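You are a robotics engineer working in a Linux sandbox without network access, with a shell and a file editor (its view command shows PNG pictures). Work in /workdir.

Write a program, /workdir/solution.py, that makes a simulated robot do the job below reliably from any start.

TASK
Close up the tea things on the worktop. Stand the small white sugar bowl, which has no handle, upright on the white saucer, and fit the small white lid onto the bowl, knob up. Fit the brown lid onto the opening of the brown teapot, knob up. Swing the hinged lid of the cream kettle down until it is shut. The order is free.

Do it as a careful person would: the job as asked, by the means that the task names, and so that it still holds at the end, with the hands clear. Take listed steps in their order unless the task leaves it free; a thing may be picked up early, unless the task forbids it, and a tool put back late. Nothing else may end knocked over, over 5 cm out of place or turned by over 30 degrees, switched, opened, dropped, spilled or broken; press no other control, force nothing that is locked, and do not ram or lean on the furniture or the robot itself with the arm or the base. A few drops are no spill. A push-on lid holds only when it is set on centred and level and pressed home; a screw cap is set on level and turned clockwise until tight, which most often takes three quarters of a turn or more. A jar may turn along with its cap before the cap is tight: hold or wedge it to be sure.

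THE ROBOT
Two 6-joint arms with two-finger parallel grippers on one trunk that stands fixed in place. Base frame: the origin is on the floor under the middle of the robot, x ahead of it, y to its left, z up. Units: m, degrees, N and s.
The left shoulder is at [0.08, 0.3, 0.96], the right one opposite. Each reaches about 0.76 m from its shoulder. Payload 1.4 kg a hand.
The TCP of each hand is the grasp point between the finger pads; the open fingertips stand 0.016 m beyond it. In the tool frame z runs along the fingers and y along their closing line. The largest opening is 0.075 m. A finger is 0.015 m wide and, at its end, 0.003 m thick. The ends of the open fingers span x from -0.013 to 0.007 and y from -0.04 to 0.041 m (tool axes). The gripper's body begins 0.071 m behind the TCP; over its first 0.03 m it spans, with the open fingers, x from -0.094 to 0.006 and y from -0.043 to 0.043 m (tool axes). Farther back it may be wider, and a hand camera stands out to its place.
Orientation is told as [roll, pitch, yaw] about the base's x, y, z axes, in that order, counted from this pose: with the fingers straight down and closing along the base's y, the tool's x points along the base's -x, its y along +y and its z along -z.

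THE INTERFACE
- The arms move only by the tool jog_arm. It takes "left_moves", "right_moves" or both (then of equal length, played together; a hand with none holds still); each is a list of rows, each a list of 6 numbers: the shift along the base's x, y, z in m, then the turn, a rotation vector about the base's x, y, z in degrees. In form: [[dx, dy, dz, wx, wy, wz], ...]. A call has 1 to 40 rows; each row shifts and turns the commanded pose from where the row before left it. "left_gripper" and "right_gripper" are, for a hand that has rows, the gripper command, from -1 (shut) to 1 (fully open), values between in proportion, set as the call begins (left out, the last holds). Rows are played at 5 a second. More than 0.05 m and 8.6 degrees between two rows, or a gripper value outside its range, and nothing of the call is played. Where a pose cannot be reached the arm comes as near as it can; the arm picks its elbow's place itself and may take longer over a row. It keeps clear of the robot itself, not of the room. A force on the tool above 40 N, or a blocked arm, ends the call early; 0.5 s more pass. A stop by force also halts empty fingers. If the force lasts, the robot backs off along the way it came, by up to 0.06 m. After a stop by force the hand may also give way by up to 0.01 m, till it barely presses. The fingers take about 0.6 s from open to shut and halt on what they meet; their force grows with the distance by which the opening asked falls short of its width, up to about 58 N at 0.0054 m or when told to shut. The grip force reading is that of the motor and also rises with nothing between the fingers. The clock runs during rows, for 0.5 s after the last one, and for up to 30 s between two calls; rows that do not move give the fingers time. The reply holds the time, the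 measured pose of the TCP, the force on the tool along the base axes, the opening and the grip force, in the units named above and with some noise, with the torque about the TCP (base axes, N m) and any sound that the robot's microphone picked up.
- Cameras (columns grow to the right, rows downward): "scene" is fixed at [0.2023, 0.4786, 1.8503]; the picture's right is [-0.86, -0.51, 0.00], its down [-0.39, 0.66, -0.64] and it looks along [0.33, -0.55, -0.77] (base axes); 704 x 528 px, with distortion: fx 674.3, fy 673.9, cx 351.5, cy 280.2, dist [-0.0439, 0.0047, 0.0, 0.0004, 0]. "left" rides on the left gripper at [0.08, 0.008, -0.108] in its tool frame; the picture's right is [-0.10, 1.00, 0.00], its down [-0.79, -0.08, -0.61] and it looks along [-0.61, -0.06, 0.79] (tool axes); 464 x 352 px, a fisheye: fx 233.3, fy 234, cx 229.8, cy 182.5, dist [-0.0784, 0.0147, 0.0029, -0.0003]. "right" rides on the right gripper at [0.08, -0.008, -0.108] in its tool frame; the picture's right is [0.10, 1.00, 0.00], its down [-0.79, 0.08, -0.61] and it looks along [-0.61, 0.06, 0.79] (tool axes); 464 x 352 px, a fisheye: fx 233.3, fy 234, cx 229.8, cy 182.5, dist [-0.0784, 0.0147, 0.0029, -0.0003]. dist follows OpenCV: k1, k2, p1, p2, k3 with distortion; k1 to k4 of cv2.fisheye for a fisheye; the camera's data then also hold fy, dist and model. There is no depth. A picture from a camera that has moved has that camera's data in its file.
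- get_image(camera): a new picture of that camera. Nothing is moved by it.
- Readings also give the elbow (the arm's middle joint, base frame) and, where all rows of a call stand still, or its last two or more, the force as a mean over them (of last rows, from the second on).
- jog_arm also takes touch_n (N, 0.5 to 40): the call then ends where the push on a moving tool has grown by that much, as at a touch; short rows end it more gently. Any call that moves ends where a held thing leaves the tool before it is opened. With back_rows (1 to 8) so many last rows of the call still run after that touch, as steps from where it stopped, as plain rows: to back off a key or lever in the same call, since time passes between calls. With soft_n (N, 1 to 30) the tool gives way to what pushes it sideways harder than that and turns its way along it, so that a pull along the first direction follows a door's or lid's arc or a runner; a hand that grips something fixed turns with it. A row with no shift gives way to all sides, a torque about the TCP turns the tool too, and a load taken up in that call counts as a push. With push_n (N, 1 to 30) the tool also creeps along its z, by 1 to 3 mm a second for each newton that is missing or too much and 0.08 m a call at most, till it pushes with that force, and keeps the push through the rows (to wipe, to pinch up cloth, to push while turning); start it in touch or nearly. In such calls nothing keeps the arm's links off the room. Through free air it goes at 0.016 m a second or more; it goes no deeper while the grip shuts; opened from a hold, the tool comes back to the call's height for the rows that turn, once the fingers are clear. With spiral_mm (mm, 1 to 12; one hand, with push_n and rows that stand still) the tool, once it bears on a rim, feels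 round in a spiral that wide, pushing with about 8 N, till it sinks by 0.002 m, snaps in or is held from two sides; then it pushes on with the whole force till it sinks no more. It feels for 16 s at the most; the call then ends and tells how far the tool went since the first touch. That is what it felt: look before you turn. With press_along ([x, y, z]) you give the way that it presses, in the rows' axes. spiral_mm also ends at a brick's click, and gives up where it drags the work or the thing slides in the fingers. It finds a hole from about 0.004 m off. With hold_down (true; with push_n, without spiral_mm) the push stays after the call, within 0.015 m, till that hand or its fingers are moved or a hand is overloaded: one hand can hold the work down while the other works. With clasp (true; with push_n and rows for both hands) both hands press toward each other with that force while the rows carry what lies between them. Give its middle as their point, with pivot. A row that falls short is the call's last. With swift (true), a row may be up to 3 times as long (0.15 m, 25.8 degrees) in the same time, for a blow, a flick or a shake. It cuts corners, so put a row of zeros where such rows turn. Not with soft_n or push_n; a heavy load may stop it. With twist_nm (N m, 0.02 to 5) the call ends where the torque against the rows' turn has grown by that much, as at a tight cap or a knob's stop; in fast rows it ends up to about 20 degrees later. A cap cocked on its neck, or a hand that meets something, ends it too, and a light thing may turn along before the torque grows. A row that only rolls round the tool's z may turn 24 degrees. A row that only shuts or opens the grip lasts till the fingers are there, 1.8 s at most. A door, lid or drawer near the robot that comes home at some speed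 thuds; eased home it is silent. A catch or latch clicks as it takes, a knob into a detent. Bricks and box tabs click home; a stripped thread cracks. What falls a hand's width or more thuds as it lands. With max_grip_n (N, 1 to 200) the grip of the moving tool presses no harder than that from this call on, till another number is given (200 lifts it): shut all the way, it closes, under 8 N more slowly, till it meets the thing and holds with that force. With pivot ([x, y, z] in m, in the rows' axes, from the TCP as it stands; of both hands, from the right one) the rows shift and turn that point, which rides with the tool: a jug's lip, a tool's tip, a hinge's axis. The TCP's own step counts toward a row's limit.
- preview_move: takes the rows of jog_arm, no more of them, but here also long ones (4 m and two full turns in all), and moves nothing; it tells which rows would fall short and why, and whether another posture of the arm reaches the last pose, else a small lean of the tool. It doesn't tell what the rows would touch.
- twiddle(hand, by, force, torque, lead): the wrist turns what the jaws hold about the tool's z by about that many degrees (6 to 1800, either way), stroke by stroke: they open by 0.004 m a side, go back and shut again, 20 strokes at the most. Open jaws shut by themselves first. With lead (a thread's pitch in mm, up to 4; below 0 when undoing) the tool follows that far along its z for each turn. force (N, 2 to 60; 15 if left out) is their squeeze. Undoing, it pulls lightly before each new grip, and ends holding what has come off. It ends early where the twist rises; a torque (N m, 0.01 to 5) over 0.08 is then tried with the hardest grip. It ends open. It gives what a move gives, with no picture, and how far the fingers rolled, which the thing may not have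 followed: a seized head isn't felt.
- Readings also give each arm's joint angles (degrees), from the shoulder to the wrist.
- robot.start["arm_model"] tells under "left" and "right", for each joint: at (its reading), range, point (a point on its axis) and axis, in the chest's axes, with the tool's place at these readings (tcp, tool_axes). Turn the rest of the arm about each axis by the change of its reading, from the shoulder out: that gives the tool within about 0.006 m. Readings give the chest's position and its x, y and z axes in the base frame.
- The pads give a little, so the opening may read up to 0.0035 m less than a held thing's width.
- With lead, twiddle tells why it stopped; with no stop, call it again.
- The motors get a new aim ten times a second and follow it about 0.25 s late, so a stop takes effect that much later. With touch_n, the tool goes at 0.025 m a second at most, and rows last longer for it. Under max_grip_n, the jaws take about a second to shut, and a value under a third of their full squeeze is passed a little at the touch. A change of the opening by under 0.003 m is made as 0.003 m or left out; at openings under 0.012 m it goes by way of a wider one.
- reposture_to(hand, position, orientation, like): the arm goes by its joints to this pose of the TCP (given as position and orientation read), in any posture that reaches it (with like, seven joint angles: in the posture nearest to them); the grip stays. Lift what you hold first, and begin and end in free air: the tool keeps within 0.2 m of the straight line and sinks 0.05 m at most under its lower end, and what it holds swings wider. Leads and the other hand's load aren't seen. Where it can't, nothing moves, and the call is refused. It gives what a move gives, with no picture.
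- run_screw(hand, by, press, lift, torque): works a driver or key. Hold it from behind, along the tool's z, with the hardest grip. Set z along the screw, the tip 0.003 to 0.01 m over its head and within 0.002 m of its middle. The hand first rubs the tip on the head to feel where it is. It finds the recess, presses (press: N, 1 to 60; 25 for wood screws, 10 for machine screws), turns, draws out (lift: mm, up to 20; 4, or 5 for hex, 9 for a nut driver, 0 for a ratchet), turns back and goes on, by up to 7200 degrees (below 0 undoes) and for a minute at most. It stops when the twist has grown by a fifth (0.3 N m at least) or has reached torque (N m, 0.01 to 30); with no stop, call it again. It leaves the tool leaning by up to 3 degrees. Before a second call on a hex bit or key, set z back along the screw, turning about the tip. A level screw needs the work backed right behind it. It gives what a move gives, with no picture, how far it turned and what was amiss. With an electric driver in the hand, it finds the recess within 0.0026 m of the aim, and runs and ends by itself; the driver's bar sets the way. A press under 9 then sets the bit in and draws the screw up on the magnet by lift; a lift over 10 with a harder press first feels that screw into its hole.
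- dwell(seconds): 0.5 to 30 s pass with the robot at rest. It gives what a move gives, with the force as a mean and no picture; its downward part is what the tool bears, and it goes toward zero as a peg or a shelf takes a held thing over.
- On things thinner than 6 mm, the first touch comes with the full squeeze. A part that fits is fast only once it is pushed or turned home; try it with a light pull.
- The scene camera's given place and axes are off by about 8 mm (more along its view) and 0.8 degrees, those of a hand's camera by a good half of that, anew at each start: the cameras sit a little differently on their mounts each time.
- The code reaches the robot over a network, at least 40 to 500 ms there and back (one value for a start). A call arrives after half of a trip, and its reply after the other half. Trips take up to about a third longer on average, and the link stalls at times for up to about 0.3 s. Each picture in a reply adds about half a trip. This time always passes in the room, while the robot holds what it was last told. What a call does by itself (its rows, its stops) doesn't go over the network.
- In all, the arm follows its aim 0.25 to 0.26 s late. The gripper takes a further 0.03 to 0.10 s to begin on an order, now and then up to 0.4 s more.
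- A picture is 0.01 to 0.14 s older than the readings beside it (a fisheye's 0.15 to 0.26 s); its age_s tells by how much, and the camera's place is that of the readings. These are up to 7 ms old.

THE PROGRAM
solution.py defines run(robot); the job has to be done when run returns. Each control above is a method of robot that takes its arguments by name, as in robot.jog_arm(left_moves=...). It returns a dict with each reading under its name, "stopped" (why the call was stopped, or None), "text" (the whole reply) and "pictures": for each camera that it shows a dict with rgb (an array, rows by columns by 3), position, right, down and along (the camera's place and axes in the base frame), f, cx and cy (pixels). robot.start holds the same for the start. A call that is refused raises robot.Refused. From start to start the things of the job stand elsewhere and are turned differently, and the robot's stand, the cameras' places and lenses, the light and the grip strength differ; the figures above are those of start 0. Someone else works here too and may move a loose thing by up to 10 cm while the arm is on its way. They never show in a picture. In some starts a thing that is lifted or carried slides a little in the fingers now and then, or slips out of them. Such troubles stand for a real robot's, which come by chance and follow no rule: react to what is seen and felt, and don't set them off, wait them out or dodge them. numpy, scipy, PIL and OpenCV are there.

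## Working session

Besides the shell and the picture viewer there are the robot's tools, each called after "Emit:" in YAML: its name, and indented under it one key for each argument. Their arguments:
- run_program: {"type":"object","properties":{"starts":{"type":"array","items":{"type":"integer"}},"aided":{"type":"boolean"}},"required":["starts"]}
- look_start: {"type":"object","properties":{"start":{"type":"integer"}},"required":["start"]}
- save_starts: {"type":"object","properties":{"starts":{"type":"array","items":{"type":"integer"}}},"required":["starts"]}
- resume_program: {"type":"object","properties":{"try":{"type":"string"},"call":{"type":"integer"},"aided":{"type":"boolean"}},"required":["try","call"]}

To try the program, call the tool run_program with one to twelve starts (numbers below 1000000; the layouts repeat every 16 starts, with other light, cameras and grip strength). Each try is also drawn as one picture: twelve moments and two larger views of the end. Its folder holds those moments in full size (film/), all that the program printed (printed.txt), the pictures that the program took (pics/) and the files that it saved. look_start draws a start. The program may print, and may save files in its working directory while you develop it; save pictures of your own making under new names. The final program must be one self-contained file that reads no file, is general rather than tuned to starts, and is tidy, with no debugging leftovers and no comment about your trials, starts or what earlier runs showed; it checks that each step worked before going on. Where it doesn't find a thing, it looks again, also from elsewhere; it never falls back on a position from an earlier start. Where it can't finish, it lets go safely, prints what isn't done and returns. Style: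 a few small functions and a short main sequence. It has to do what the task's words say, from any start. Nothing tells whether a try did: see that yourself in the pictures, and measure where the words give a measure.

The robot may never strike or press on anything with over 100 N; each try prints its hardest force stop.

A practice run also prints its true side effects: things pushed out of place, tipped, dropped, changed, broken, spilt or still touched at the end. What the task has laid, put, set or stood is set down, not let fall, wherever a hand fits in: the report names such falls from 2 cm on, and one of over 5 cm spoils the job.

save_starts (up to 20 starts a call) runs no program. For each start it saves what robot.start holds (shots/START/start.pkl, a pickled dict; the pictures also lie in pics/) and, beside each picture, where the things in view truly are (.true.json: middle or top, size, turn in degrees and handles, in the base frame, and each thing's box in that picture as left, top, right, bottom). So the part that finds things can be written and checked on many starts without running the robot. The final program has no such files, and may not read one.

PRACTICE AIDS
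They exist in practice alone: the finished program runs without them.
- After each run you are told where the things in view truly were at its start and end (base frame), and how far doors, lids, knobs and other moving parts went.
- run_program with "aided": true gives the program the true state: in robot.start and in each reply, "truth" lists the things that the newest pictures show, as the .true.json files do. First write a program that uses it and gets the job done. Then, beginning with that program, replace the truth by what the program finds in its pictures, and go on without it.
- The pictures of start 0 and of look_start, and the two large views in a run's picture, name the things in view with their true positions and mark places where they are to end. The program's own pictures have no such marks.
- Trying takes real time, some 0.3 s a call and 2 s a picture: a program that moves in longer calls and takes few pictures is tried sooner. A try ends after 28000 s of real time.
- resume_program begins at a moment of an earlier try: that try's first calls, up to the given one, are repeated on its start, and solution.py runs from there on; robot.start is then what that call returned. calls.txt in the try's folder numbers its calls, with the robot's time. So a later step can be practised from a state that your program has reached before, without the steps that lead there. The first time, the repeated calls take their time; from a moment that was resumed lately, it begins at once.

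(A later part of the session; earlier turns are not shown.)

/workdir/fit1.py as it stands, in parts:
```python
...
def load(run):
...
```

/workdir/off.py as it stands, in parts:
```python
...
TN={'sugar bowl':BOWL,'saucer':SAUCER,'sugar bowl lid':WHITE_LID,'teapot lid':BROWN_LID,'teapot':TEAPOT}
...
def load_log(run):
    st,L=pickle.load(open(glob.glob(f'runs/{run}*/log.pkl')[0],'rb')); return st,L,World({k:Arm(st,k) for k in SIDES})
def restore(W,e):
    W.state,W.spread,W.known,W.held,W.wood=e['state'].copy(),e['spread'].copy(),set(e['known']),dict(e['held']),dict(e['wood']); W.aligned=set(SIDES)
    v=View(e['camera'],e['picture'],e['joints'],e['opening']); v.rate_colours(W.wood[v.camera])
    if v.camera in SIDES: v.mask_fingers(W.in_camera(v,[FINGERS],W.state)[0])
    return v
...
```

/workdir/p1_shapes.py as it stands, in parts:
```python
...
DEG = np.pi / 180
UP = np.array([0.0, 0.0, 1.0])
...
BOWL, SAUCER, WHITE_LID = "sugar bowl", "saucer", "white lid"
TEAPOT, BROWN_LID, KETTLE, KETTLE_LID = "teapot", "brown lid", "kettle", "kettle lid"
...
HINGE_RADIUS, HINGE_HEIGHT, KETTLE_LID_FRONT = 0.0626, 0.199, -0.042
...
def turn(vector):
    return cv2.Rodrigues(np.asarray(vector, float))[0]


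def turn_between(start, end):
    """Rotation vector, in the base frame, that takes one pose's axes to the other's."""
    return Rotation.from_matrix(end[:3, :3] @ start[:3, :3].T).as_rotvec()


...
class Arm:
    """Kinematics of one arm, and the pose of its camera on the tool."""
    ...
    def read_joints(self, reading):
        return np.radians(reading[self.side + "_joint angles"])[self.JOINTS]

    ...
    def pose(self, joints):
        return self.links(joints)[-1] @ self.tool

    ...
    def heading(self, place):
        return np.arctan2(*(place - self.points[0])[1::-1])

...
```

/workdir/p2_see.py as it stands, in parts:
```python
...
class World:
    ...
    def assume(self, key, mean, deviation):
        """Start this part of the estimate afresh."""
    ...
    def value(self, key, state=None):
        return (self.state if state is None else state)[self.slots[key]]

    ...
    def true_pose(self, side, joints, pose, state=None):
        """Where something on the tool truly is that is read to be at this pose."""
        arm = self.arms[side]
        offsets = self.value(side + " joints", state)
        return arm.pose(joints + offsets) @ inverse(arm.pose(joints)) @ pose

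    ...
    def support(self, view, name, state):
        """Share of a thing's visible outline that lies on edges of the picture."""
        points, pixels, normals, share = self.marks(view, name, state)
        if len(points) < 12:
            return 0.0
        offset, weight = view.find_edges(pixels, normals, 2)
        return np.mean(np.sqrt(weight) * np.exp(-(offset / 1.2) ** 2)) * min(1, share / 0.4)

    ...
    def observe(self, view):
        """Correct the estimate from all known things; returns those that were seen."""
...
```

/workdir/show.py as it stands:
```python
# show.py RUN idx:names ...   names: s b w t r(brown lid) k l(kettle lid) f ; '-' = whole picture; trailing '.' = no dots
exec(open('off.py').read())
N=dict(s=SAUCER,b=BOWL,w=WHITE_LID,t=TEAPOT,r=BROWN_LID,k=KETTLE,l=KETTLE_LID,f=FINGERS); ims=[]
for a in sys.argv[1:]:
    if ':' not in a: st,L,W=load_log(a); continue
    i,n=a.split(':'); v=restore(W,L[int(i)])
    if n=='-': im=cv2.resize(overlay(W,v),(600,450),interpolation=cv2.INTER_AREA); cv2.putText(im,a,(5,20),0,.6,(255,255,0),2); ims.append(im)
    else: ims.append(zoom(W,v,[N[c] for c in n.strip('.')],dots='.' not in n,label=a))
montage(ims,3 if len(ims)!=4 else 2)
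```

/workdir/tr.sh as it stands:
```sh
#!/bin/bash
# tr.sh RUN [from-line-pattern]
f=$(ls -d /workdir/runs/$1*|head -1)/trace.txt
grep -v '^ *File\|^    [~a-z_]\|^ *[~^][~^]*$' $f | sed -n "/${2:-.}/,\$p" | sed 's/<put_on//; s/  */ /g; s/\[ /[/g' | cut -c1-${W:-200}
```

```bash
cd /workdir; W=170 ./tr.sh 016_start1 'SURVEYED' | head -22; echo ------; W=190 ./tr.sh 016_start5 'SURVEYED' | grep -v 'travel<survey'
```

```text
 SURVEYED done: [] unknown: set()
#10 t24 l travel p [327 206 1104] o [2 -33 -20] w75.1 
#11 t27 l travel<tip_kettle_lid p [485 33 1202] o [1 -56 -32] w75.1 
 look3 l tea+78,88 bro+79,82 ket+62,75 kl-11,0 klid [124.1 94.8] [81.8] miss [-2.4 7.3 11. ]
#13 t29 l travel<tip_kettle_lid p [547 75 1201] o [1 -62 -24] w75.1 
 look4 l tea+73,90 ket+62,75 kl-9,0 klid [124.1 94.7] [81.8] miss [-6.8 1.7 9.4]
#15 t32 l grip<tip_kettle_lid p [549 74 1198] o [1 -62 -24] w0.0 
#16 t33 l travel<tip_kettle_lid p [597 111 1201] o [0 -66 -18] w0.0 
#17 t40 l travel<tip_kettle_lid p [662 14 1164] o [-2 -79 -22] w0.0 
#18 t43 l travel<tip_kettle_lid p [615 -19 1154] o [-1 -73 -28] w0.0 
#19 t45 l grip<latch_kettle_lid p [614 -20 1155] o [-1 -73 -28] w49.6 
#20 t46 l travel<latch_kettle_lid p [621 72 1178] o [-3 -81 -18] w49.6 
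 look5 l tea+53,94 ket+45,53 kl-9,0 klid [124.1 3. ] [81.8] miss [-1.2 0.3 -0.6]
!! SETBACK the kettle's lid has not come down latch_kettle_lid
#22 t53 l travel<withdraw p [235 501 1084] o [2 -34 48] w49.6 
#23 t55 l grip<withdraw p [236 502 1085] o [2 -34 48] w74.7 
 look6 s sau+95,97 sug+85,91 whi+77,94 tea+72,69 bro+73,80 ket+61,79 kl+63,44
#25 t59 l travel<survey p [332 202 1104] o [2 -34 -19] w74.7 
 look7 l sau+97,83 sug+72,88 whi+82,91 tea+79,96 bro+90,89 ket+53,63 kl-11,0 miss [-2.3 1.1 2.2]
#27 t63 l travel<survey p [238 498 1084] o [2 -33 48] w74.7 
#28 t65 r travel<survey p [331 -238 1098] o [-1 -31 17] w75.1 
 look8 r sau+97,80 sug+67,85 whi+89,84 tea+64,76 bro+72,85 ket+43,83 miss [-5. -2. -0.1]
------
 SURVEYED done: [] unknown: set()
#10 t26 l travel p [324 210 1089] o [2 -27 -22] w75.0 
#11 t29 l travel<tip_kettle_lid p [521 47 1178] o [4 -56 -33] w75.0 
 look3 l tea+80,80 bro+51,76 ket+56,65 kl+59,69 klid [90. 82.4] [81.8] miss [1.8 4.5 8.2]
#13 t31 l travel<tip_kettle_lid p [599 40 1170] o [6 -68 -31] w75.0 
 look4 l tea+50,42 ket+37,45 kl-37,31 klid [90.1 82.3] [81.8] miss [-4.8 -1.3 4.4]
#15 t33 l grip<tip_kettle_lid p [599 40 1173] o [6 -68 -31] w0.0 
#16 t35 l travel<tip_kettle_lid p [663 39 1178] o [10 -78 -32] w0.0 
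#17 t43 l travel<tip_kettle_lid p [665 -56 1122] o [14 -82 -44] w0.0 
#18 t45 l travel<tip_kettle_lid p [607 -55 1120] o [6 -69 -39] w0.0 
#19 t47 l grip<latch_kettle_lid p [606 -54 1119] o [6 -69 -39] w49.6 
#20 t49 l travel<latch_kettle_lid p [635 -16 1103] o [69 -88 -97] w49.6 
 look5 l tea+28,43 ket-27,31 kl-0,0 klid [90.1 3. ] [2.8] miss [0. 1.2 -16.5]
!! SETBACK the kettle's lid has not come down latch_kettle_lid
#22 t56 l travel<withdraw p [227 492 1072] o [2 -28 46] w49.6 
#23 t58 l grip<withdraw p [228 492 1072] o [2 -28 46] w74.8 
 look6 s sau+96,89 sug+85,91 whi+82,96 tea+66,70 bro+68,83 ket+61,74 kl+84,84
 look7 l sau+94,90 sug+69,87 whi+89,79 tea+79,92 bro+83,90 ket+46,69 kl+57,81 miss [-8.5 2.5 2.2]
 look8 r sau+97,83 sug+61,88 whi+86,86 tea+69,82 bro+67,70 ket+47,82 kl+88,77 miss [-5.8 -1.7 -0.3]
 SURVEYED done: [] unknown: set()
#31 t72 l travel p [320 209 1090] o [2 -28 -22] w74.8 
#32 t74 l grip<latch_kettle_lid p [322 208 1090] o [2 -28 -22] w49.6 
#33 t79 l travel<latch_kettle_lid p [633 -13 1122] o [142 -88 -169] w49.6 
 look9 l tea+67,76 ket+34,70 kl+44,51 klid [90.2 2.1] [2.8] miss [-1.5 5.6 -4.3]
#35 t82 l nudge<latch_kettle_lid p [672 -39 1129] o [160 -86 172] w49.6 
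 look10 l tea+30,42 ket+37,64 kl+41,43 klid [90.3 2.1] [2.8] miss [0.9 -1.1 4.9]
#37 t84 l nudge<latch_kettle_lid p [691 -52 1121] o [150 -87 -178] w49.6 
 look11 l tea+34,44 ket-38,35 kl-28,35 klid [90.3 2.1] [2.8] miss [0.3 -2.5 2.2]
#39 t86 l nudge<latch_kettle_lid p [711 -62 1081] o [50 -88 -78] w49.6 
 look12 l tea-0,0 ket-13,0 kl-3,0 klid [90.3 2.1] [2.8] miss [5.8 -4.6 -33.1]
#41 t88 l nudge<latch_kettle_lid p [704 -57 1124] o [160 -86 172] w49.6 
 look13 l ket-32,21 kl-16,0 klid [90.3 2.1] [2.8] miss [-2.5 0.4 9.9]
#43 t90 l nudge<latch_kettle_lid p [703 -57 1124] o [162 -86 171] w49.6 
 look14 l ket-32,32 kl-20,0 klid [90.3 2.1] [2.8] miss [-2.9 0.7 9. ]
#45 t91 l nudge<latch_kettle_lid p [704 -57 1125] o [163 -86 170] w49.6 
 look15 l ket-32,23 kl-17,0 klid [90.3 2.1] [2.8] miss [-2. 0.7 10.5]
#47 t93 l nudge<latch_kettle_lid p [705 -57 1120] o [159 -87 174] w49.6 
 look16 l ket-28,21 kl-15,0 klid [90.3 2.1] [2.8] miss [-1.1 1. 5.1]
#49 t94 l nudge<latch_kettle_lid p [707 -58 1113] o [158 -87 174] w49.6 
 look17 l tea-33,33 ket-27,14 kl-6,0 klid [90.3 2.1] [2.8] miss [0.8 -0.7 -1.5]
#51 t96 l grip<latch_kettle_lid p [708 -58 1113] o [159 -87 174] w20.6 
#52 t97 l press_down<latch_kettle_lid p [708 -58 1111] o [154 -87 179] w0.0 stopped in row 5 (left hand): the held thing left the tool; the commanded pose is now the measured one stopped in 
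#53 t98 l press_down<latch_kettle_lid p [708 -58 1116] o [162 -86 171] w0.0 
#54 t100 l grip<latch_kettle_lid p [708 -58 1111] o [160 -87 173] w50.4 
#55 t102 l travel<latch_kettle_lid p [637 -16 1118] o [136 -88 -163] w50.4 
 look18 l tea-26,35 ket-20,0 kl-2,0 klid [90.3 2. ] [2.8] miss [-0.8 2.7 -9.7]
#57 t110 l travel<withdraw p [224 490 1076] o [3 -28 46] w50.4 
#58 t111 l grip<withdraw p [225 492 1078] o [3 -28 46] w75.0 
 look19 s sau+96,89 sug+85,91 whi+82,96 tea+66,68 bro+67,81 ket+51,51 kl+58,60
 look20 l sau+93,93 sug+68,82 whi+88,84 tea+89,95 bro+87,89 ket-40,39 kl-20,0 miss [-4.1 3.1 5.2]
 look21 r sau+97,86 sug+58,86 whi+88,80 tea+72,81 bro+65,72 ket-38,38 kl-24,0 miss [-2. -4.1 0.3]
 SURVEYED done: [] unknown: set()
#66 t125 l travel p [313 212 1094] o [3 -27 -22] w75.0 
#67 t127 l grip<latch_kettle_lid p [314 210 1094] o [3 -28 -22] w50.0 
#68 t132 l travel<latch_kettle_lid p [640 -14 1126] o [176 -83 158] w50.0 
 look22 l ket-29,39 kl+44,70 klid [91. 7.1] [2.8] miss [-4.6 3.8 9.6]
#70 t135 l nudge<latch_kettle_lid p [677 -39 1124] o [171 -81 162] w50.0 
 look23 l ket+30,48 kl-24,0 klid [91.2 7. ] [2.8] miss [-2. -1.3 8.1]
#72 t137 l nudge<latch_kettle_lid p [696 -51 1115] o [169 -82 164] w50.0 
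 look24 l ket+28,43 kl-12,0 klid [91.1 7.1] [2.8] miss [-1.5 -3.5 2.8]
#74 t139 l nudge<latch_kettle_lid p [712 -57 1115] o [169 -82 164] w50.0 
 look25 l ket-22,0 kl-9,0 klid [91.1 7.1] [2.8] miss [-1.4 -1.5 5.1]
#76 t140 l nudge<latch_kettle_lid p [712 -57 1111] o [166 -82 166] w50.0 
 look26 l ket-17,0 kl-10,0 klid [91.1 7.1] [2.8] miss [-0.8 -1.4 1.4]
#78 t142 l grip<latch_kettle_lid p [712 -57 1113] o [168 -82 165] w0.0 
#79 t144 l grip<latch_kettle_lid p [713 -57 1111] o [167 -82 166] w50.4 
#80 t147 l travel<latch_kettle_lid p [645 -19 1117] o [168 -83 164] w50.2 
 look27 l tea+38,54 ket+27,42 kl-11,0 klid [91.1 2. ] [2.8] miss [0.6 -1.4 -6.9]
#82 t154 l travel<withdraw p [223 491 1077] o [3 -28 46] w50.2 
#83 t155 l grip<withdraw p [224 491 1078] o [3 -28 46] w75.0 
 look28 s sau+96,88 sug+85,91 whi+82,95 tea+66,70 bro+69,80 ket+53,55 kl+73,67
 look29 l sau+93,91 sug+71,80 whi+89,81 tea+85,94 bro+85,88 ket-39,38 kl-23,0 miss [-5.1 0.1 6. ]
 look30 r sau+97,85 sug+60,85 whi+87,83 tea+71,84 bro+66,74 ket+40,41 kl-16,0 miss [-4.7 -2.5 -0.2]
 SURVEYED done: [] unknown: set()
#91 t169 r travel<pick_up p [318 -240 1096] o [2 -31 10] w75.0 
#92 t171 r grip<pick_up p [318 -240 1096] o [2 -31 10] w45.0 
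 look31 r sau+97,85 sug+67,81 whi+88,81 tea+63,86 bro+66,74 ket-33,33 miss [-4.6 -3.2 0.2]
#94 t174 r travel<pick_up p [427 -463 1013] o [4 -56 -27] w45.0 
 look32 r tea+68,86 bro+66,74 ket-33,40 kl-3,0 miss [-2. 3.3 5.5]
#96 t177 r nudge<pick_up p [424 -469 983] o [4 -55 -28] w45.0 
 look33 r tea+63,84 bro+67,72 ket-32,37 kl-0,0 miss [-1.1 -1.2 0.8]
#98 t179 r nudge<pick_up p [424 -469 966] o [4 -55 -28] w45.0 
 look34 r tea+57,82 bro+56,61 ket+27,42 kl-0,0 miss [0.2 -0.4 0.5]
#100 t181 r nudge<pick_up p [425 -468 955] o [3 -55 -28] w45.0 
 look35 r tea+50,77 bro+39,62 ket+27,47 miss [0.9 -0.2 0.8]
#102 t182 r nudge<pick_up p [424 -467 947] o [3 -55 -28] w45.0 
 look36 r tea+45,80 bro+43,62 ket+26,43 miss [-0.9 0.3 -0.9]
#104 t185 r grip<pick_up p [425 -467 947] o [3 -55 -28] w18.6 
 look37 r tea+47,81 bro+51,64>53 ket+26,49 miss [-0.3 -0.3 -0.8]
 held brown lid to seat [-225.2 -167. -108.8] tilt [0.5 -0.2] TRUE [-226 -168 -110] 0 inhand [1.2 -0.9 1.2] [0.1 0.7]
#106 t187 r nudge<carry p [420 -465 960] o [3 -53 -28] w18.8 
 look38 r tea+60,81 bro+53,66>59 ket+27,54 miss [-4.3 2.2 -16.8]
 held brown lid to seat [-230.6 -164.7 -95.9] tilt [2.3 -0.8] TRUE [-231 -165 -97] 2 inhand [1.5 -0.9 1.2] [-0.1 0.6]
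#108 t190 r nudge<carry p [424 -466 1073] o [3 -56 -28] w0.0 stopped in row 10 (right hand): the held thing left the tool; the commanded pose is now the measured one heard: thud stopped in r
!! SETBACK the arm was stopped nudge<carry
FINAL brown lid to seat [-631.7 308.1 -990.9] tilt [-47.9 0.2] TRUE [-231 -165 -97] 2
FINAL sugar bowl to seat [147.1 164.1 -5.6] tilt [-0. 0.] TRUE [145 165 -7] 0
FINAL white lid to seat [-120.7 -8.5 -57.2] tilt [0. 0.] TRUE [-120 -10 -57] 0
```

```bash
cd /workdir && W=190 ./tr.sh 016_start0 "LEFT" | grep -v 'travel<survey' | head -16
```

```text
 LEFT brown lid to seat [-0.9 -0.2 -3.1] tilt [-1.6 -0.6] TRUE [-3 1 -1] 0
#85 t187 r travel<withdraw p [308 -308 1110] o [-2 -37 0] w38.5 
#86 t189 r grip<withdraw p [307 -308 1109] o [-2 -36 -1] w74.9 
 look32 s sau+91,92 sug+85,95 whi+82,93 tea+56,64 bro+40,52 ket+65,77 kl+81,80
 look33 l sau+97,82 sug+72,86 whi+87,82 tea+37,59 ket+51,71 kl+69,83 miss [-5.6 1.7 1.9]
 look34 r sau+94,86 sug+62,82 whi+87,82 tea+60,70 bro+48,83 ket-31,33 kl+31,42 miss [-4. -2.8 0.8]
 SURVEYED done: ['kettle lid', 'brown lid'] unknown: set()
#94 t207 l travel<pick_up p [323 210 1096] o [1 -30 -20] w74.5 
#95 t210 l grip<pick_up p [323 209 1096] o [1 -30 -21] w32.0 
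 look35 l sau+97,83 sug+64,81 whi+89,84 tea+68,84 bro+53,82 ket-38,16 kl+65,83 miss [-5. 2.7 1.3]
!! SETBACK out of reach travel<pick_up
#97 t216 l travel<withdraw p [230 496 1077] o [1 -30 47] w32.0 
#98 t217 l grip<withdraw p [231 497 1078] o [1 -30 47] w74.9 
 look36 s sau+91,92 sug+84,96 whi+83,93 tea+56,68 bro+40,51 ket+63,79 kl+80,79
 look37 l sau+98,85 sug+69,87 whi+87,85 tea+36,59 ket+51,69 kl+81,88 miss [-4.9 2.9 0.8]
 look38 r sau+95,88 sug+65,85 whi+86,81 tea+62,72 bro+43,83 ket-33,33 kl+34,57 miss [-5.4 -2.5 -0.1]
```

```bash
cd /workdir
cat > t16.py <<'E'
exec(open('off.py').read())
M=pickle.load(open('runs/016_start5/moves.pkl','rb'))
st,L,W=load_log('016_start5'); print(W.arms['left'].low/DEG, W.arms['left'].high/DEG)
for m in M:
    if 'latch' in m['who']: print(m['who'][:6],'cmd',m['cmd']/DEG,'q',m['q']/DEG,'lag',m['lag']/DEG)
E
python t16.py | head -12; python show.py 016_start5 4:- 5:- 9:- 11:- 12:- 17:-
```

```text
[-148.  -88.    2.  -88.    2. -118.] [173. 118. 175.  88. 178. 118.]
travel cmd [ 29.1   32.71  76.44 -21.07  91.1   -1.69] q [ 29.2  33.5  77.3 -20.2  91.   -1.6] lag [ 0.  -0.8  0.2  0.   0.   0. ]
travel cmd [ 29.52  32.81  76.54 -21.62  91.58  -1.66] q [ 29.2  32.   77.5 -21.2  91.7  -1.4] lag [ 0.  -0.8  0.2  0.   0.   0. ]
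nudge< cmd [ 29.81  44.89  56.81 -14.71  91.74  -1.55] q [ 29.5  44.4  57.3 -15.2  91.8  -1.4] lag [ 0.28  0.45 -0.68 -0.39 -0.11 -0.26]
nudge< cmd [29.81 52.85 43.69 -8.53 91.94 -1.42] q [29.6 53.  42.6 -8.  91.8 -1.5] lag [ 0.27  0.53 -0.63  0.42 -0.07 -0.18]
nudge< cmd [29.68 61.79 28.12 -1.86 92.04 -1.22] q [29.6 65.5 24.2  1.5 92.  -1.4] lag [ 0.18  0.06  0.65 -0.31 -0.01 -0.01]
nudge< cmd [29.63 58.73 30.4  -3.66 92.15 -1.06] q [29.6 60.4 28.8 -2.7 92.  -1.4] lag [ 0.12 -3.    2.93 -2.11  0.11  0.15]
nudge< cmd [29.57 59.53 29.86 -3.06 92.14 -0.92] q [29.6 60.  29.7 -3.1 92.  -1.3] lag [ 0.06 -2.2   2.39 -1.51  0.09  0.29]
nudge< cmd [29.51 60.57 28.81 -2.26 92.14 -0.87] q [29.5 61.1 27.3 -1.8 92.  -1.2] lag [ 0.01 -1.16  1.34 -0.71  0.09  0.34]
nudge< cmd [29.5  61.16 28.78 -1.97 92.18 -0.88] q [29.5 61.2 27.8 -1.8 92.  -1.2] lag [-0.01 -0.56  1.31 -0.42  0.13  0.33]
nudge< cmd [29.52 61.62 28.52 -1.84 92.17 -0.92] q [29.5 62.  27.4 -2.1 92.  -1.1] lag [ 0.01 -0.11  1.05 -0.28  0.12  0.29]
travel cmd [ 29.51  32.99  74.29 -20.23  92.04  -1.21] q [ 29.3  33.5  75.6 -20.3  92.1  -1.2] lag [ 0.  -0.8  0.2  0.   0.   0. ]
```

View /workdir/v/a.png

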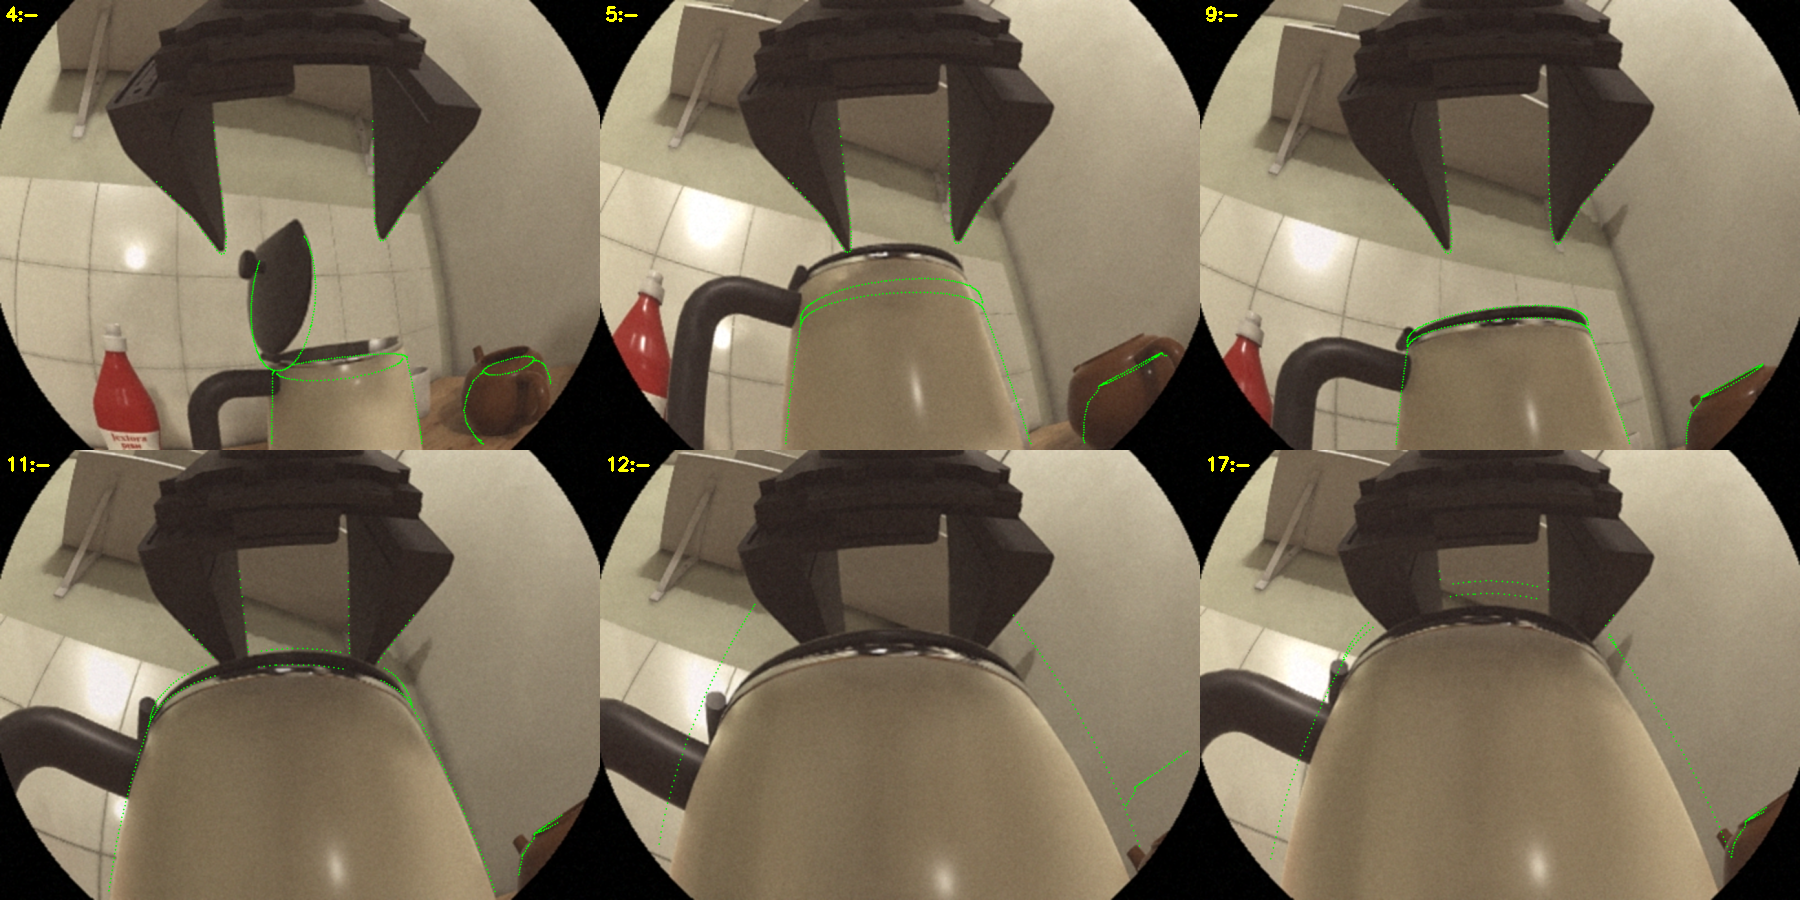

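```bash
cd /workdir && cat > t17.py <<'E'
# per-look hand pose error with the things pinned at their true places
exec(open('off.py').read())
HALF={BOWL:.0323,SAUCER:.0087,WHITE_LID:.018,BROWN_LID:.020,TEAPOT:.059}
def pin(W,T):
    for t in T:
        if t['name'] in TN and TN[t['name']] not in W.held:
            n=TN[t['name']]; p=np.array(t['centre'])-HALF[n]*UP+(.003*turn(t['yaw']*DEG*UP)[:,0] if n==TEAPOT else 0)
            if p[2]<.913: p[2]=.91
            W.assume(n,[*p,0,0],[5e-4,5e-4,3e-4,.002,.002]); W.known.add(n)
        if t['name']=='kettle lid':
            W.assume(KETTLE,[t['pivot'][0],t['pivot'][1]-HINGE_RADIUS,.91,0,0],[5e-4,5e-4,3e-4,.002,.002]); W.assume(KETTLE_LID,[90*DEG,t['now']*DEG],[.5*DEG,.1*DEG])
if __name__=='__main__':
  st,L,W=load_log(sys.argv[1]); side=sys.argv[2]; arm=W.arms[side]; T={}
  for i,e in enumerate(L[:int(sys.argv[3])]):
    T.update({t['name']:t for t in e['truth']})
    if e['camera']!=side: continue
    v=restore(W,e); est=W.true_pose(side,v.joints,arm.pose(v.joints)); best=None
    for d in (0,-2,2,-4,4):
        restore(W,e); pin(W,T.values()); k=side+' joints'; m=W.value(side); W.assume(side,m,1e-5); W.assume(k,W.value(k)+np.r_[0,0,0,d*DEG,0,0],np.radians([.7,1.5,1.5,1.5,1,1]))
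        seen=W.observe(v); seen=W.observe(v); sc=sum(W.support(v,n,W.state) for n in seen)
        if best is None or sc>best[0]: best=sc,W.state.copy(),seen
    W.state=best[1]; P=arm.pose(v.joints); Q=W.true_pose(side,v.joints,P); h=turn(-arm.heading(P[:3,3])*UP)
    print(i,e['who'][:12],'q',(v.joints/DEG).round(),'err',(h@(Q-P)[:3,3]*1000).round(1),(h@turn_between(P,Q)/DEG).round(1),'| filter',(h@(est-P)[:3,3]*1000).round(1),(h@turn_between(P,est)/DEG).round(1),'n',len(best[2]),round(best[0],1),'pic-vs-reading',(np.linalg.norm((v.pose-P@arm.mount)[:3,3])*1000).round(1))
E
python t17.py 016_start5 left 30
```

```text
1 survey q [ 20. -12.  90.  70.  90.   0.] err [-1.1 -7.4 11.5] [-2.2 -4.5  1.1] | filter [ 0.7 -6.3 12.2] [-2.3 -4.5  1. ] n 7 6.0 pic-vs-reading 1.1
3 tip_kettle_l q [29. 32. 32. 61. 91. -2.] err [-0.8 -8.2 25.6] [-2.  -4.4 -0. ] | filter [ 2.2 -4.9 24.2] [-2.1 -4.8 -0.2] n 4 3.1 pic-vs-reading 1.9
4 tip_kettle_l q [26. 37. 36. 40. 91. -2.] err [ -4.1 -10.1  18. ] [-1.6 -2.8 -0.7] | filter [ 0.  -5.4 27.4] [-2.  -4.7 -0.5] n 3 2.2 pic-vs-reading 0.9
5 latch_kettle q [ 29.  34.  77. -20.  91.  -2.] err [ -7.2 -14.2   7.5] [ 0.2 -0.8 -1.9] | filter [-3.  -2.9 26.8] [-1.5 -4.2 -1. ] n 3 2.1 pic-vs-reading 1.0
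7 survey q [ 21. -10.  89.  74.  92.  -1.] err [-1.3 -6.9 10.2] [-2.3 -4.3  1.2] | filter [ 6.5 -4.5  9.7] [-2.3 -4.3  1. ] n 7 5.9 pic-vs-reading 0.9
9 latch_kettle q [ 29.  32.  78. -21.  92.  -1.] err [-9.5 -7.7 19.9] [-1.  -2.9 -1.1] | filter [-2.7 -2.8 18.7] [-1.2 -3.6 -1.6] n 2 1.3 pic-vs-reading 1.3
10 latch_kettle q [ 30.  44.  57. -15.  92.  -1.] err [ -6.1 -11.1  23.3] [-0.3 -2.8 -1.6] | filter [-1.4 -2.9 18.6] [-1.1 -3.7 -1.8] n 2 1.1 pic-vs-reading 1.4
11 latch_kettle q [30. 53. 43. -8. 92. -2.] err [-6.2 -4.1 21.4] [-1.3 -1.6 -1.9] | filter [-0.5 -3.1 18.5] [-1.1 -3.7 -1.8] n 2 0.9 pic-vs-reading 1.5
12 latch_kettle q [30. 66. 24.  2. 92. -1.] err [ 1.2 -3.  18.7] [-1.2 -3.7 -1.8] | filter [ 1.2 -3.  18.7] [-1.2 -3.7 -1.8] n 0 0 pic-vs-reading 0.7
13 latch_kettle q [30. 60. 29. -3. 92. -1.] err [-0.4 -3.  18.8] [-1.  -3.7 -1.9] | filter [-0.4 -3.  18.8] [-1.  -3.7 -1.9] n 0 0 pic-vs-reading 1.5
14 latch_kettle q [30. 60. 30. -3. 92. -1.] err [-0.4 -3.  18.8] [-1.  -3.7 -1.9] | filter [-0.4 -3.  18.8] [-1.  -3.7 -1.9] n 0 0 pic-vs-reading 1.2
15 latch_kettle q [30. 61. 27. -2. 92. -1.] err [-0.3 -3.  18.8] [-1.  -3.7 -1.9] | filter [-0.3 -3.  18.8] [-1.  -3.7 -1.9] n 0 0 pic-vs-reading 1.2
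16 latch_kettle q [30. 61. 28. -2. 92. -1.] err [-0.2 -3.  18.8] [-1.1 -3.7 -1.8] | filter [-0.2 -3.  18.8] [-1.1 -3.7 -1.8] n 0 0 pic-vs-reading 1.0
17 latch_kettle q [30. 62. 27. -2. 92. -1.] err [-0.1 -3.  18.8] [-1.1 -3.7 -1.8] | filter [-0.1 -3.  18.8] [-1.1 -3.7 -1.8] n 0 0 pic-vs-reading 2.5
18 latch_kettle q [ 29.  34.  76. -20.  92.  -1.] err [-10.  -12.7 -15.2] [ 0.9  1.9 -1.9] | filter [-1.  -3.4 17.5] [-1.1 -3.7 -1.8] n 2 1.6 pic-vs-reading 1.1
20 survey q [ 21. -12.  89.  74.  92.  -1.] err [-0.5 -7.1  9.8] [-2.4 -4.4  1.1] | filter [12.3 -4.5  8.5] [-2.6 -4.5  0.7] n 7 6.0 pic-vs-reading 1.0
22 latch_kettle q [ 29.  34.  80. -30.  93.  -1.] err [ -7.8 -10.9  25.8] [ 0.1 -3.5 -2.9] | filter [-3.6 -3.6 27.4] [-1.5 -4.9 -1.9] n 2 1.2 pic-vs-reading 2.2
23 latch_kettle q [ 29.  45.  62. -26.  92.  -2.] err [-10.  -12.6  26.5] [-0.1 -3.4 -2.9] | filter [-3.6 -3.3 27.9] [-1.4 -4.9 -1.9] n 2 1.0 pic-vs-reading 1.7
24 latch_kettle q [ 29.  53.  49. -19.  92.  -2.] err [-8.1 -8.9 32.1] [-2.5 -2.9 -2.3] | filter [-3.  -4.6 28.4] [-1.5 -4.8 -1.9] n 1 0.5 pic-vs-reading 1.2
25 latch_kettle q [ 29.  60.  35. -13.  92.  -2.] err [-3.  -4.6 28.7] [-1.5 -4.8 -1.9] | filter [-3.  -4.6 28.7] [-1.5 -4.8 -1.9] n 0 0 pic-vs-reading 0.8
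26 latch_kettle q [ 29.  60.  36. -13.  92.  -2.] err [-2.9 -4.6 28.7] [-1.5 -4.8 -1.9] | filter [-2.9 -4.6 28.7] [-1.5 -4.8 -1.9] n 0 0 pic-vs-reading 1.6
27 latch_kettle q [ 29.  36.  78. -31.  92.  -2.] err [ -8.1 -14.8  25.4] [ 0.7 -3.8 -2. ] | filter [-2.8 -4.8 17.9] [-1.3 -3.6 -2. ] n 3 1.7 pic-vs-reading 0.9
29 survey q [ 21. -11.  89.  74.  93.  -1.] err [ 0.4 -7.1  9.5] [-2.4 -4.4  1. ] | filter [12.1 -5.4  8. ] [-2.5 -4.4  0.8] n 7 5.8 pic-vs-reading 1.3
```

```bash
cd /workdir && cat p1_shapes.py > solution.py; cat >> solution.py <<'E'
import pickle
def run(robot):
    L=[]; r=robot.start
    def pic(tag): L.append((tag,r,robot.get_image(camera='left')['pictures']['left']))
    Z=[[0]*6]
    pic('at once'); pic('again')
    r=robot.dwell(seconds=1); pic('1s')
    r=robot.dwell(seconds=3); pic('4s')
    h=np.array([np.sin(-.55),-np.cos(-.55),0])
    for tag,rows in [('up',[[0,0,.01,0,0,0]]*3),('down',[[0,0,-.01,0,0,0]]*3),('back',[[-.015,.009,0,0,0,0]]*3),('fwd',[[.015,-.009,0,0,0,0]]*3),
                     ('pitch-',[[0,0,0,*(-5*h)]]*3),('pitch+',[[0,0,0,*(5*h)]]*3)]:
        r=robot.jog_arm(left_moves=rows+Z*2); pic(tag)
        r=robot.dwell(seconds=1.5); pic(tag+' later')
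    pickle.dump(L,open('pics.pkl','wb'))
E
```

```text
(no output)
```

Emit:
resume_program:
  try: "runs/016_start5"
  call: 20
  aided: true

```text
start 5: the program ran to its end; ended at 77 s after 30 calls; force stops 0; side effects: none; picture: runs/017_start5/film.png
truly, at the start (base frame, m): sugar bowl middle [0.55, -0.02, 0.942], turned 90.0 degrees; saucer middle [0.405, -0.185, 0.919], turned 12.0 degrees; sugar bowl lid middle [0.43, -0.03, 0.928], turned 90.0 degrees; teapot lid middle [0.429, -0.471, 0.93], turned 132.0 degrees; teapot middle [0.657, -0.306, 0.969], turned 139.0 degrees; kettle lid middle [0.699, 0.003, 1.166], turned to 81.8 degrees (shut 0.0, open 82.0); sponge middle [0.478, 0.09, 0.926]
truly, at the end (base frame, m): sugar bowl middle [0.55, -0.02, 0.942], turned 90.0 degrees; saucer middle [0.405, -0.185, 0.919], turned 12.0 degrees; sugar bowl lid middle [0.43, -0.03, 0.928], turned 90.0 degrees; teapot lid middle [0.429, -0.471, 0.93], turned 132.0 degrees; teapot middle [0.657, -0.306, 0.969], turned 139.0 degrees; kettle lid middle [0.699, -0.047, 1.112], turned to 2.8 degrees (shut 0.0, open 82.0); kettle middle [0.7, -0.019, 1.008], turned 90.0 degrees; kettle switch middle [0.797, 0.006, 0.932], turned to 0.0 degrees (shut 0.0, open 14.0); sponge middle [0.478, 0.09, 0.926]; dish soap middle [0.818, 0.15, 1.022], turned -90.0 degrees; mug middle [0.85, -0.282, 0.957], turned 90.0 degrees; top pantry counter drawer middle [0.575, -0.219, 0.778], slid to 0.0 (shut 0.0, open 0.475)
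truly, parts that move: kettle lid turns from 0 (shut) to 82 (open) degrees: 81.8 at the start, 2.8 to 81.8 on the way, 2.8 at the end; top pantry counter drawer slides from 0 (shut) to 475 (open) mm: 0 at the start, 0 to 0 on the way, 0 at the end; kettle switch turns from 0 (shut) to 14 (open) degrees: 0 at the start, 0 to 0 on the way, 0 at the end
```

```bash
cd /workdir && cat > t18.py <<'E'
exec(open('t17.py').read().split("if __name__")[0])
st,L,W=load_log('016_start5'); e=L[5]; side='left'; arm=W.arms[side]; T={}
for x in L[:6]: T.update({t['name']:t for t in x['truth']})
P0=pickle.load(open(sorted(glob.glob('runs/*/pics.pkl'))[-1],'rb'))
for tag,r,pic in P0:
    e2=dict(e,picture=pic,joints=arm.read_joints(r)); v=restore(W,e2); best=None
    for d in (0,-2,2,-4,4):
        restore(W,e2); pin(W,T.values()); k=side+' joints'; m=W.value(side); W.assume(side,m,1e-5); W.assume(k,W.value(k)+np.r_[0,0,0,d*DEG,0,0],np.radians([.7,1.5,1.5,1.5,1,1]))
        seen=W.observe(v); seen=W.observe(v); sc=sum(W.support(v,n,W.state) for n in seen)
        if best is None or sc>best[0]: best=sc,W.state.copy(),seen
    W.state=best[1]; P=arm.pose(v.joints); Q=W.true_pose(side,v.joints,P); h=turn(-arm.heading(P[:3,3])*UP)
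    print(f'{tag:13s}','age',pic.get('age_s'),'q',(v.joints/DEG).round(1),'err',(h@(Q-P)[:3,3]*1000).round(1),(h@turn_between(P,Q)/DEG).round(1),'n',len(best[2]),round(best[0],1),'cam z',round(pic['position'][2]*1000,1),round(np.degrees(np.arcsin(pic['along'][2])),1))
E
python t18.py
```

```text
at once       age 0.195 q [ 29.2  33.5  77.3 -20.2  91.   -1.6] err [ -7.6 -14.1   6.2] [ 0.2 -0.4 -2. ] n 3 2.0 cam z 1023.6 36.8
again         age 0.185 q [ 29.2  33.5  77.3 -20.2  91.   -1.6] err [ -6.8 -14.3  11.2] [ 0.1 -1.3 -1.9] n 3 2.1 cam z 1023.8 36.8
1s            age 0.178 q [ 29.2  33.5  76.7 -20.2  91.   -1.6] err [-11.5 -11.   18.3] [-0.8 -3.5 -1.4] n 2 1.5 cam z 1027.2 37.3
4s            age 0.192 q [ 29.2  33.5  76.7 -20.2  91.   -1.6] err [-12.8 -11.2  18.2] [-0.8 -3.7 -1.4] n 3 2.0 cam z 1027.7 37.4
up            age 0.185 q [ 29.1  33.6  70.  -14.5  91.   -1.6] err [ -9.9 -11.2  19. ] [-0.9 -3.4 -1.4] n 3 1.8 cam z 1058.0 38.3
up later      age 0.168 q [ 29.1  33.6  70.1 -14.6  91.   -1.6] err [ -5.7 -14.7  20.7] [-0.1 -3.9 -2.3] n 3 1.8 cam z 1058.6 38.3
down          age 0.185 q [ 29.1  33.3  75.8 -20.4  91.   -1.6] err [-10.2 -10.4  19.8] [-1.2 -2.6 -1.2] n 2 1.2 cam z 1035.1 38.6
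down later    age 0.168 q [ 29.1  33.3  75.8 -20.4  91.   -1.6] err [-11.2 -10.7  19.2] [-1.  -3.1 -1.3] n 2 1.3 cam z 1035.0 38.6
back          age 0.175 q [ 29.   21.7  93.  -26.   90.9  -1.6] err [-12.4 -11.3  20.5] [-0.8 -3.3 -1.4] n 3 2.0 cam z 1035.7 38.6
back later    age 0.191 q [ 29.   21.7  93.  -26.   90.9  -1.6] err [-12.2 -11.4  20.7] [-0.7 -3.2 -1.3] n 3 1.9 cam z 1035.7 38.6
fwd           age 0.174 q [ 29.1  32.2  76.8 -21.3  91.   -1.6] err [-13.4 -10.1  19.5] [-1.2 -3.1 -0.9] n 3 2.0 cam z 1041.4 39.7
fwd later     age 0.19 q [ 29.1  32.2  76.8 -21.3  91.   -1.6] err [-13.3 -10.5  19.4] [-1.  -3.5 -1. ] n 3 2.0 cam z 1041.5 39.7
pitch-        age 0.184 q [29.1 38.5 52.2 12.1 90.8 -2.4] err [ -6.1 -10.   17.6] [-1.5 -3.  -0.9] n 3 2.0 cam z 1073.2 24.5
pitch- later  age 0.177 q [29.1 38.5 52.2 12.1 90.8 -2.4] err [ -6.6 -10.5  17.3] [-1.2 -3.6 -1.1] n 3 2.1 cam z 1073.2 24.5
pitch+        age 0.194 q [ 29.2  33.8  75.3 -19.9  91.   -2. ] err [-10.7 -10.2  19. ] [-0.9 -3.  -1.3] n 2 1.3 cam z 1033.7 38.1
pitch+ later  age 0.176 q [ 29.2  33.8  75.3 -19.9  91.   -2. ] err [ -5.6 -13.7  23. ] [ 0.5 -4.1 -2.5] n 3 1.8 cam z 1033.7 38.1
```

```bash
cd /workdir
cat p1_shapes.py > solution.py; cat >> solution.py <<'E'
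import pickle,time
def run(robot):
    L=[]; Z=[[0]*6]
    def series(tag,r,n):
        P=[]
        for k in range(n):
            g=robot.get_image(camera='left'); P.append((g.get('time_s'),g['pictures']['left'])); time.sleep(.03)
        r2=robot.dwell(seconds=2); g=robot.get_image(camera='left'); P.append((g.get('time_s'),g['pictures']['left']))
        L.append((tag,r['time_s'],r2['time_s']-2,P))
    series('orig',robot.start,12)
    h=np.array([np.sin(-.55),-np.cos(-.55),0]); D=np.r_[.028,.038,-.016,19*h]
    def mv(D,n,ease):
        s=np.linspace(0,1,n+1); s=(1-np.cos(np.pi*s))/2 if ease else s
        return robot.jog_arm(left_moves=[(D*d).tolist() for d in np.diff(s)]+Z*2)
    series('back4',mv(-D,4,False),8)
    series('ease8',mv(D,8,True),8)
    series('backease12',mv(-D,12,True),6)
    series('lin8',mv(D,8,False),6)
    pickle.dump(L,open('pics.pkl','wb'))
E
cat > t19.py <<'E'
exec(open('off.py').read())
L=pickle.load(open(sorted(glob.glob('runs/*/pics.pkl'))[-1],'rb'))
for tag,t0,t1,P in L:
    g=lambda p:cv2.GaussianBlur(p['rgb'].astype(np.float32).mean(2),(0,0),1)
    ref=g(P[-1][1]); out=[]
    for t,p in P[:-1]:
        a=g(p); T=ref[30:130,130:330]; m=cv2.matchTemplate(a[0:160,110:350],T,cv2.TM_CCOEFF_NORMED); y,x=np.unravel_index(m.argmax(),m.shape)
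        sub=(m[y-1,x]-m[y+1,x])/(2*(m[y-1,x]-2*m[y,x]+m[y+1,x])) if 0<y<m.shape[0]-1 else 0
        out.append(f"{(y+sub-30)/233/DEG:.1f}({np.degrees(np.arcsin(p['along'][2])-np.arcsin(P[-1][1]['along'][2])):.1f})")
    print(tag,'dt',round((t1-t0)/(len(P)-1),2),P[0][0],' '.join(out))
E
```

```text
(no output)
```

Emit:
resume_program:
  try: "runs/016_start5"
  call: 20

```text
start 5: the program ran to its end; ended at 76 s after 54 calls; force stops 0; side effects: none; picture: runs/018_start5/film.png
truly, at the start (base frame, m): sugar bowl middle [0.55, -0.02, 0.942], turned 90.0 degrees; saucer middle [0.405, -0.185, 0.919], turned 12.0 degrees; sugar bowl lid middle [0.43, -0.03, 0.928], turned 90.0 degrees; teapot lid middle [0.429, -0.471, 0.93], turned 132.0 degrees; teapot middle [0.657, -0.306, 0.969], turned 139.0 degrees; kettle lid middle [0.699, 0.003, 1.166], turned to 81.8 degrees (shut 0.0, open 82.0); sponge middle [0.478, 0.09, 0.926]
truly, at the end (base frame, m): sugar bowl middle [0.55, -0.02, 0.942], turned 90.0 degrees; saucer middle [0.405, -0.185, 0.919], turned 12.0 degrees; sugar bowl lid middle [0.43, -0.03, 0.928], turned 90.0 degrees; teapot lid middle [0.429, -0.471, 0.93], turned 132.0 degrees; teapot middle [0.657, -0.306, 0.969], turned 139.0 degrees; kettle lid middle [0.699, -0.047, 1.112], turned to 2.8 degrees (shut 0.0, open 82.0); kettle middle [0.7, -0.019, 1.008], turned 90.0 degrees; kettle switch middle [0.797, 0.006, 0.932], turned to 0.0 degrees (shut 0.0, open 14.0); sponge middle [0.478, 0.09, 0.926]; dish soap middle [0.818, 0.15, 1.022], turned -90.0 degrees; mug middle [0.85, -0.282, 0.957], turned 90.0 degrees; top pantry counter drawer middle [0.575, -0.219, 0.778], slid to 0.0 (shut 0.0, open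 0.475)
truly, parts that move: kettle lid turns from 0 (shut) to 82 (open) degrees: 81.8 at the start, 2.8 to 81.8 on the way, 2.8 at the end; kettle switch turns from 0 (shut) to 14 (open) degrees: 0 at the start, 0 to 0 on the way, 0 at the end; top pantry counter drawer slides from 0 (shut) to 475 (open) mm: 0 at the start, 0 to 0 on the way, 0 at the end
```

```bash
cd /workdir && python t19.py
```

```text
orig dt 0.15 None 7.1(-0.6) 4.8(-0.5) 3.1(-0.3) 1.7(-0.1) 0.6(-0.1) 0.3(-0.1) 0.3(-0.1) 0.2(-0.1) 0.2(-0.1) 0.2(-0.1) 0.2(-0.1) 0.2(-0.1)
back4 dt 0.17 None -5.1(0.5) -3.3(0.2) -1.2(0.0) -0.1(0.0) -0.1(0.0) -0.1(0.0) -0.0(0.0) -0.0(0.0)
ease8 dt 0.17 None -0.0(0.0) -0.0(0.0) -0.0(0.0) -0.0(0.0) 0.0(0.0) -0.0(0.0) 0.0(0.0) -0.0(0.0)
backease12 dt 0.2 None -0.1(0.0) -0.1(0.0) -0.1(0.0) -0.1(0.0) -0.1(0.0) -0.1(0.0)
lin8 dt 0.2 None 0.0(0.0) 0.0(0.0) 0.0(0.0) 0.0(0.0) 0.0(0.0) 0.0(0.0)
```

```bash
cd /workdir
cat p1_shapes.py > solution.py; cat >> solution.py <<'E'
import pickle
np.set_printoptions(precision=1, suppress=True, linewidth=200)
def run(robot):
    st=pickle.load(open('/workdir/shots/5/start.pkl','rb')); arm=Arm(st,'left'); r=robot.start
    A=arm.pose(np.radians([29.81,52.85,43.69,-8.53,91.94,-1.42])); B=arm.pose(np.radians([29.68,61.79,28.12,-1.86,92.04,-1.22]))
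    row=(np.r_[(B-A)[:3,3],np.degrees(turn_between(A,B))]/5).tolist(); print(np.array(row)*[1e3,1e3,1e3,1,1,1])
    for k in range(6):
        r=robot.jog_arm(left_moves=[row]*(k<5)+[[0]*6]*3)
        print(k,arm.read_joints(r)/DEG,np.array(r['left_position'])*1000,np.array(r['left_mean force']),r['left_ft_torque'],[t['pivot'] for t in r['truth'] if t['name']=='kettle lid'],r['stopped'],'reach' in r['text'])
    g=robot.get_image(camera='scene'); g=robot.get_image(camera='left')
E
```

```text
(no output)
```

Emit:
resume_program:
  try: "runs/016_start5"
  call: 38
  aided: true

```text
start 5: the program ran to its end; ended at 92 s after 8 calls; force stops 0; side effects: kettle lid is still touched; picture: runs/019_start5/film.png
truly, at the start (base frame, m): sugar bowl middle [0.55, -0.02, 0.942], turned 90.0 degrees; saucer middle [0.405, -0.185, 0.919], turned 12.0 degrees; sugar bowl lid middle [0.43, -0.03, 0.928], turned 90.0 degrees; teapot lid middle [0.429, -0.471, 0.93], turned 132.0 degrees; teapot middle [0.657, -0.306, 0.969], turned 139.0 degrees; kettle lid middle [0.699, 0.003, 1.166], turned to 81.8 degrees (shut 0.0, open 82.0); sponge middle [0.478, 0.09, 0.926]
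truly, at the end (base frame, m): sugar bowl middle [0.55, -0.02, 0.942], turned 90.0 degrees; saucer middle [0.405, -0.185, 0.919], turned 12.0 degrees; sugar bowl lid middle [0.43, -0.03, 0.928], turned 90.0 degrees; teapot lid middle [0.429, -0.471, 0.93], turned 132.0 degrees; teapot middle [0.657, -0.306, 0.969], turned 139.0 degrees; kettle lid middle [0.699, -0.047, 1.112], turned to 2.8 degrees (shut 0.0, open 82.0); kettle middle [0.7, -0.019, 1.008], turned 90.0 degrees; kettle switch middle [0.797, 0.006, 0.932], turned to 0.0 degrees (shut 0.0, open 14.0); dish soap middle [0.818, 0.15, 1.022], turned -90.0 degrees; sponge middle [0.478, 0.09, 0.926]; mug middle [0.85, -0.282, 0.957], turned 90.0 degrees; top pantry counter drawer middle [0.575, -0.219, 0.778], slid to 0.0 (shut 0.0, open 0.475)
truly, parts that move: kettle lid turns from 0 (shut) to 82 (open) degrees: 81.8 at the start, 2.8 to 81.8 on the way, 2.8 at the end; kettle switch turns from 0 (shut) to 14 (open) degrees: 0 at the start, 0 to 0 on the way, 0 at the end; top pantry counter drawer slides from 0 (shut) to 475 (open) mm: 0 at the start, 0 to 0 on the way, 0 at the end
[ 3.1 -1.4 -1.2 -0.   0.   0. ]
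0 [29.6 54.4 40.2 -7.  91.9 -1.5] [ 693.6  -53.1 1120. ] [-9.4  5.7 -2.8] [-0.04, 0.01, 0.05] [[0.7, 0.011, 1.109]] None False
1 [29.7 56.  37.2 -5.5 92.  -1.4] [ 696.2  -55.  1119.9] [-7.6  4.2 -2.2] [-0.03, -0.02, 0.0] [[0.7, 0.011, 1.109]] None False
2 [29.7 58.1 33.2 -3.7 92.  -1.4] [ 699.5  -56.4 1120.2] [-2.1  1.5  0.2] [0.01, 0.01, 0.0] [[0.7, 0.011, 1.109]] None False
3 [29.7 59.7 30.9 -3.1 92.  -1.4] [ 702.5  -58.1 1117.1] [ 0.8 -0.2  1.1] [0.05, 0.04, 0.01] [[0.7, 0.011, 1.109]] None False
4 [29.7 62.6 26.  -0.6 92.  -1.4] [ 705.8  -60.1 1112.3] [-2.3  1.5  0.3] [0.05, 0.11, -0.01] [[0.7, 0.011, 1.109]] None False
5 [29.7 62.6 26.1 -0.6 92.  -1.4] [ 705.8  -60.1 1112.2] [ 5.4 -3.2  2.4] [0.03, 0.15, 0.03] [[0.7, 0.011, 1.109]] None False
```

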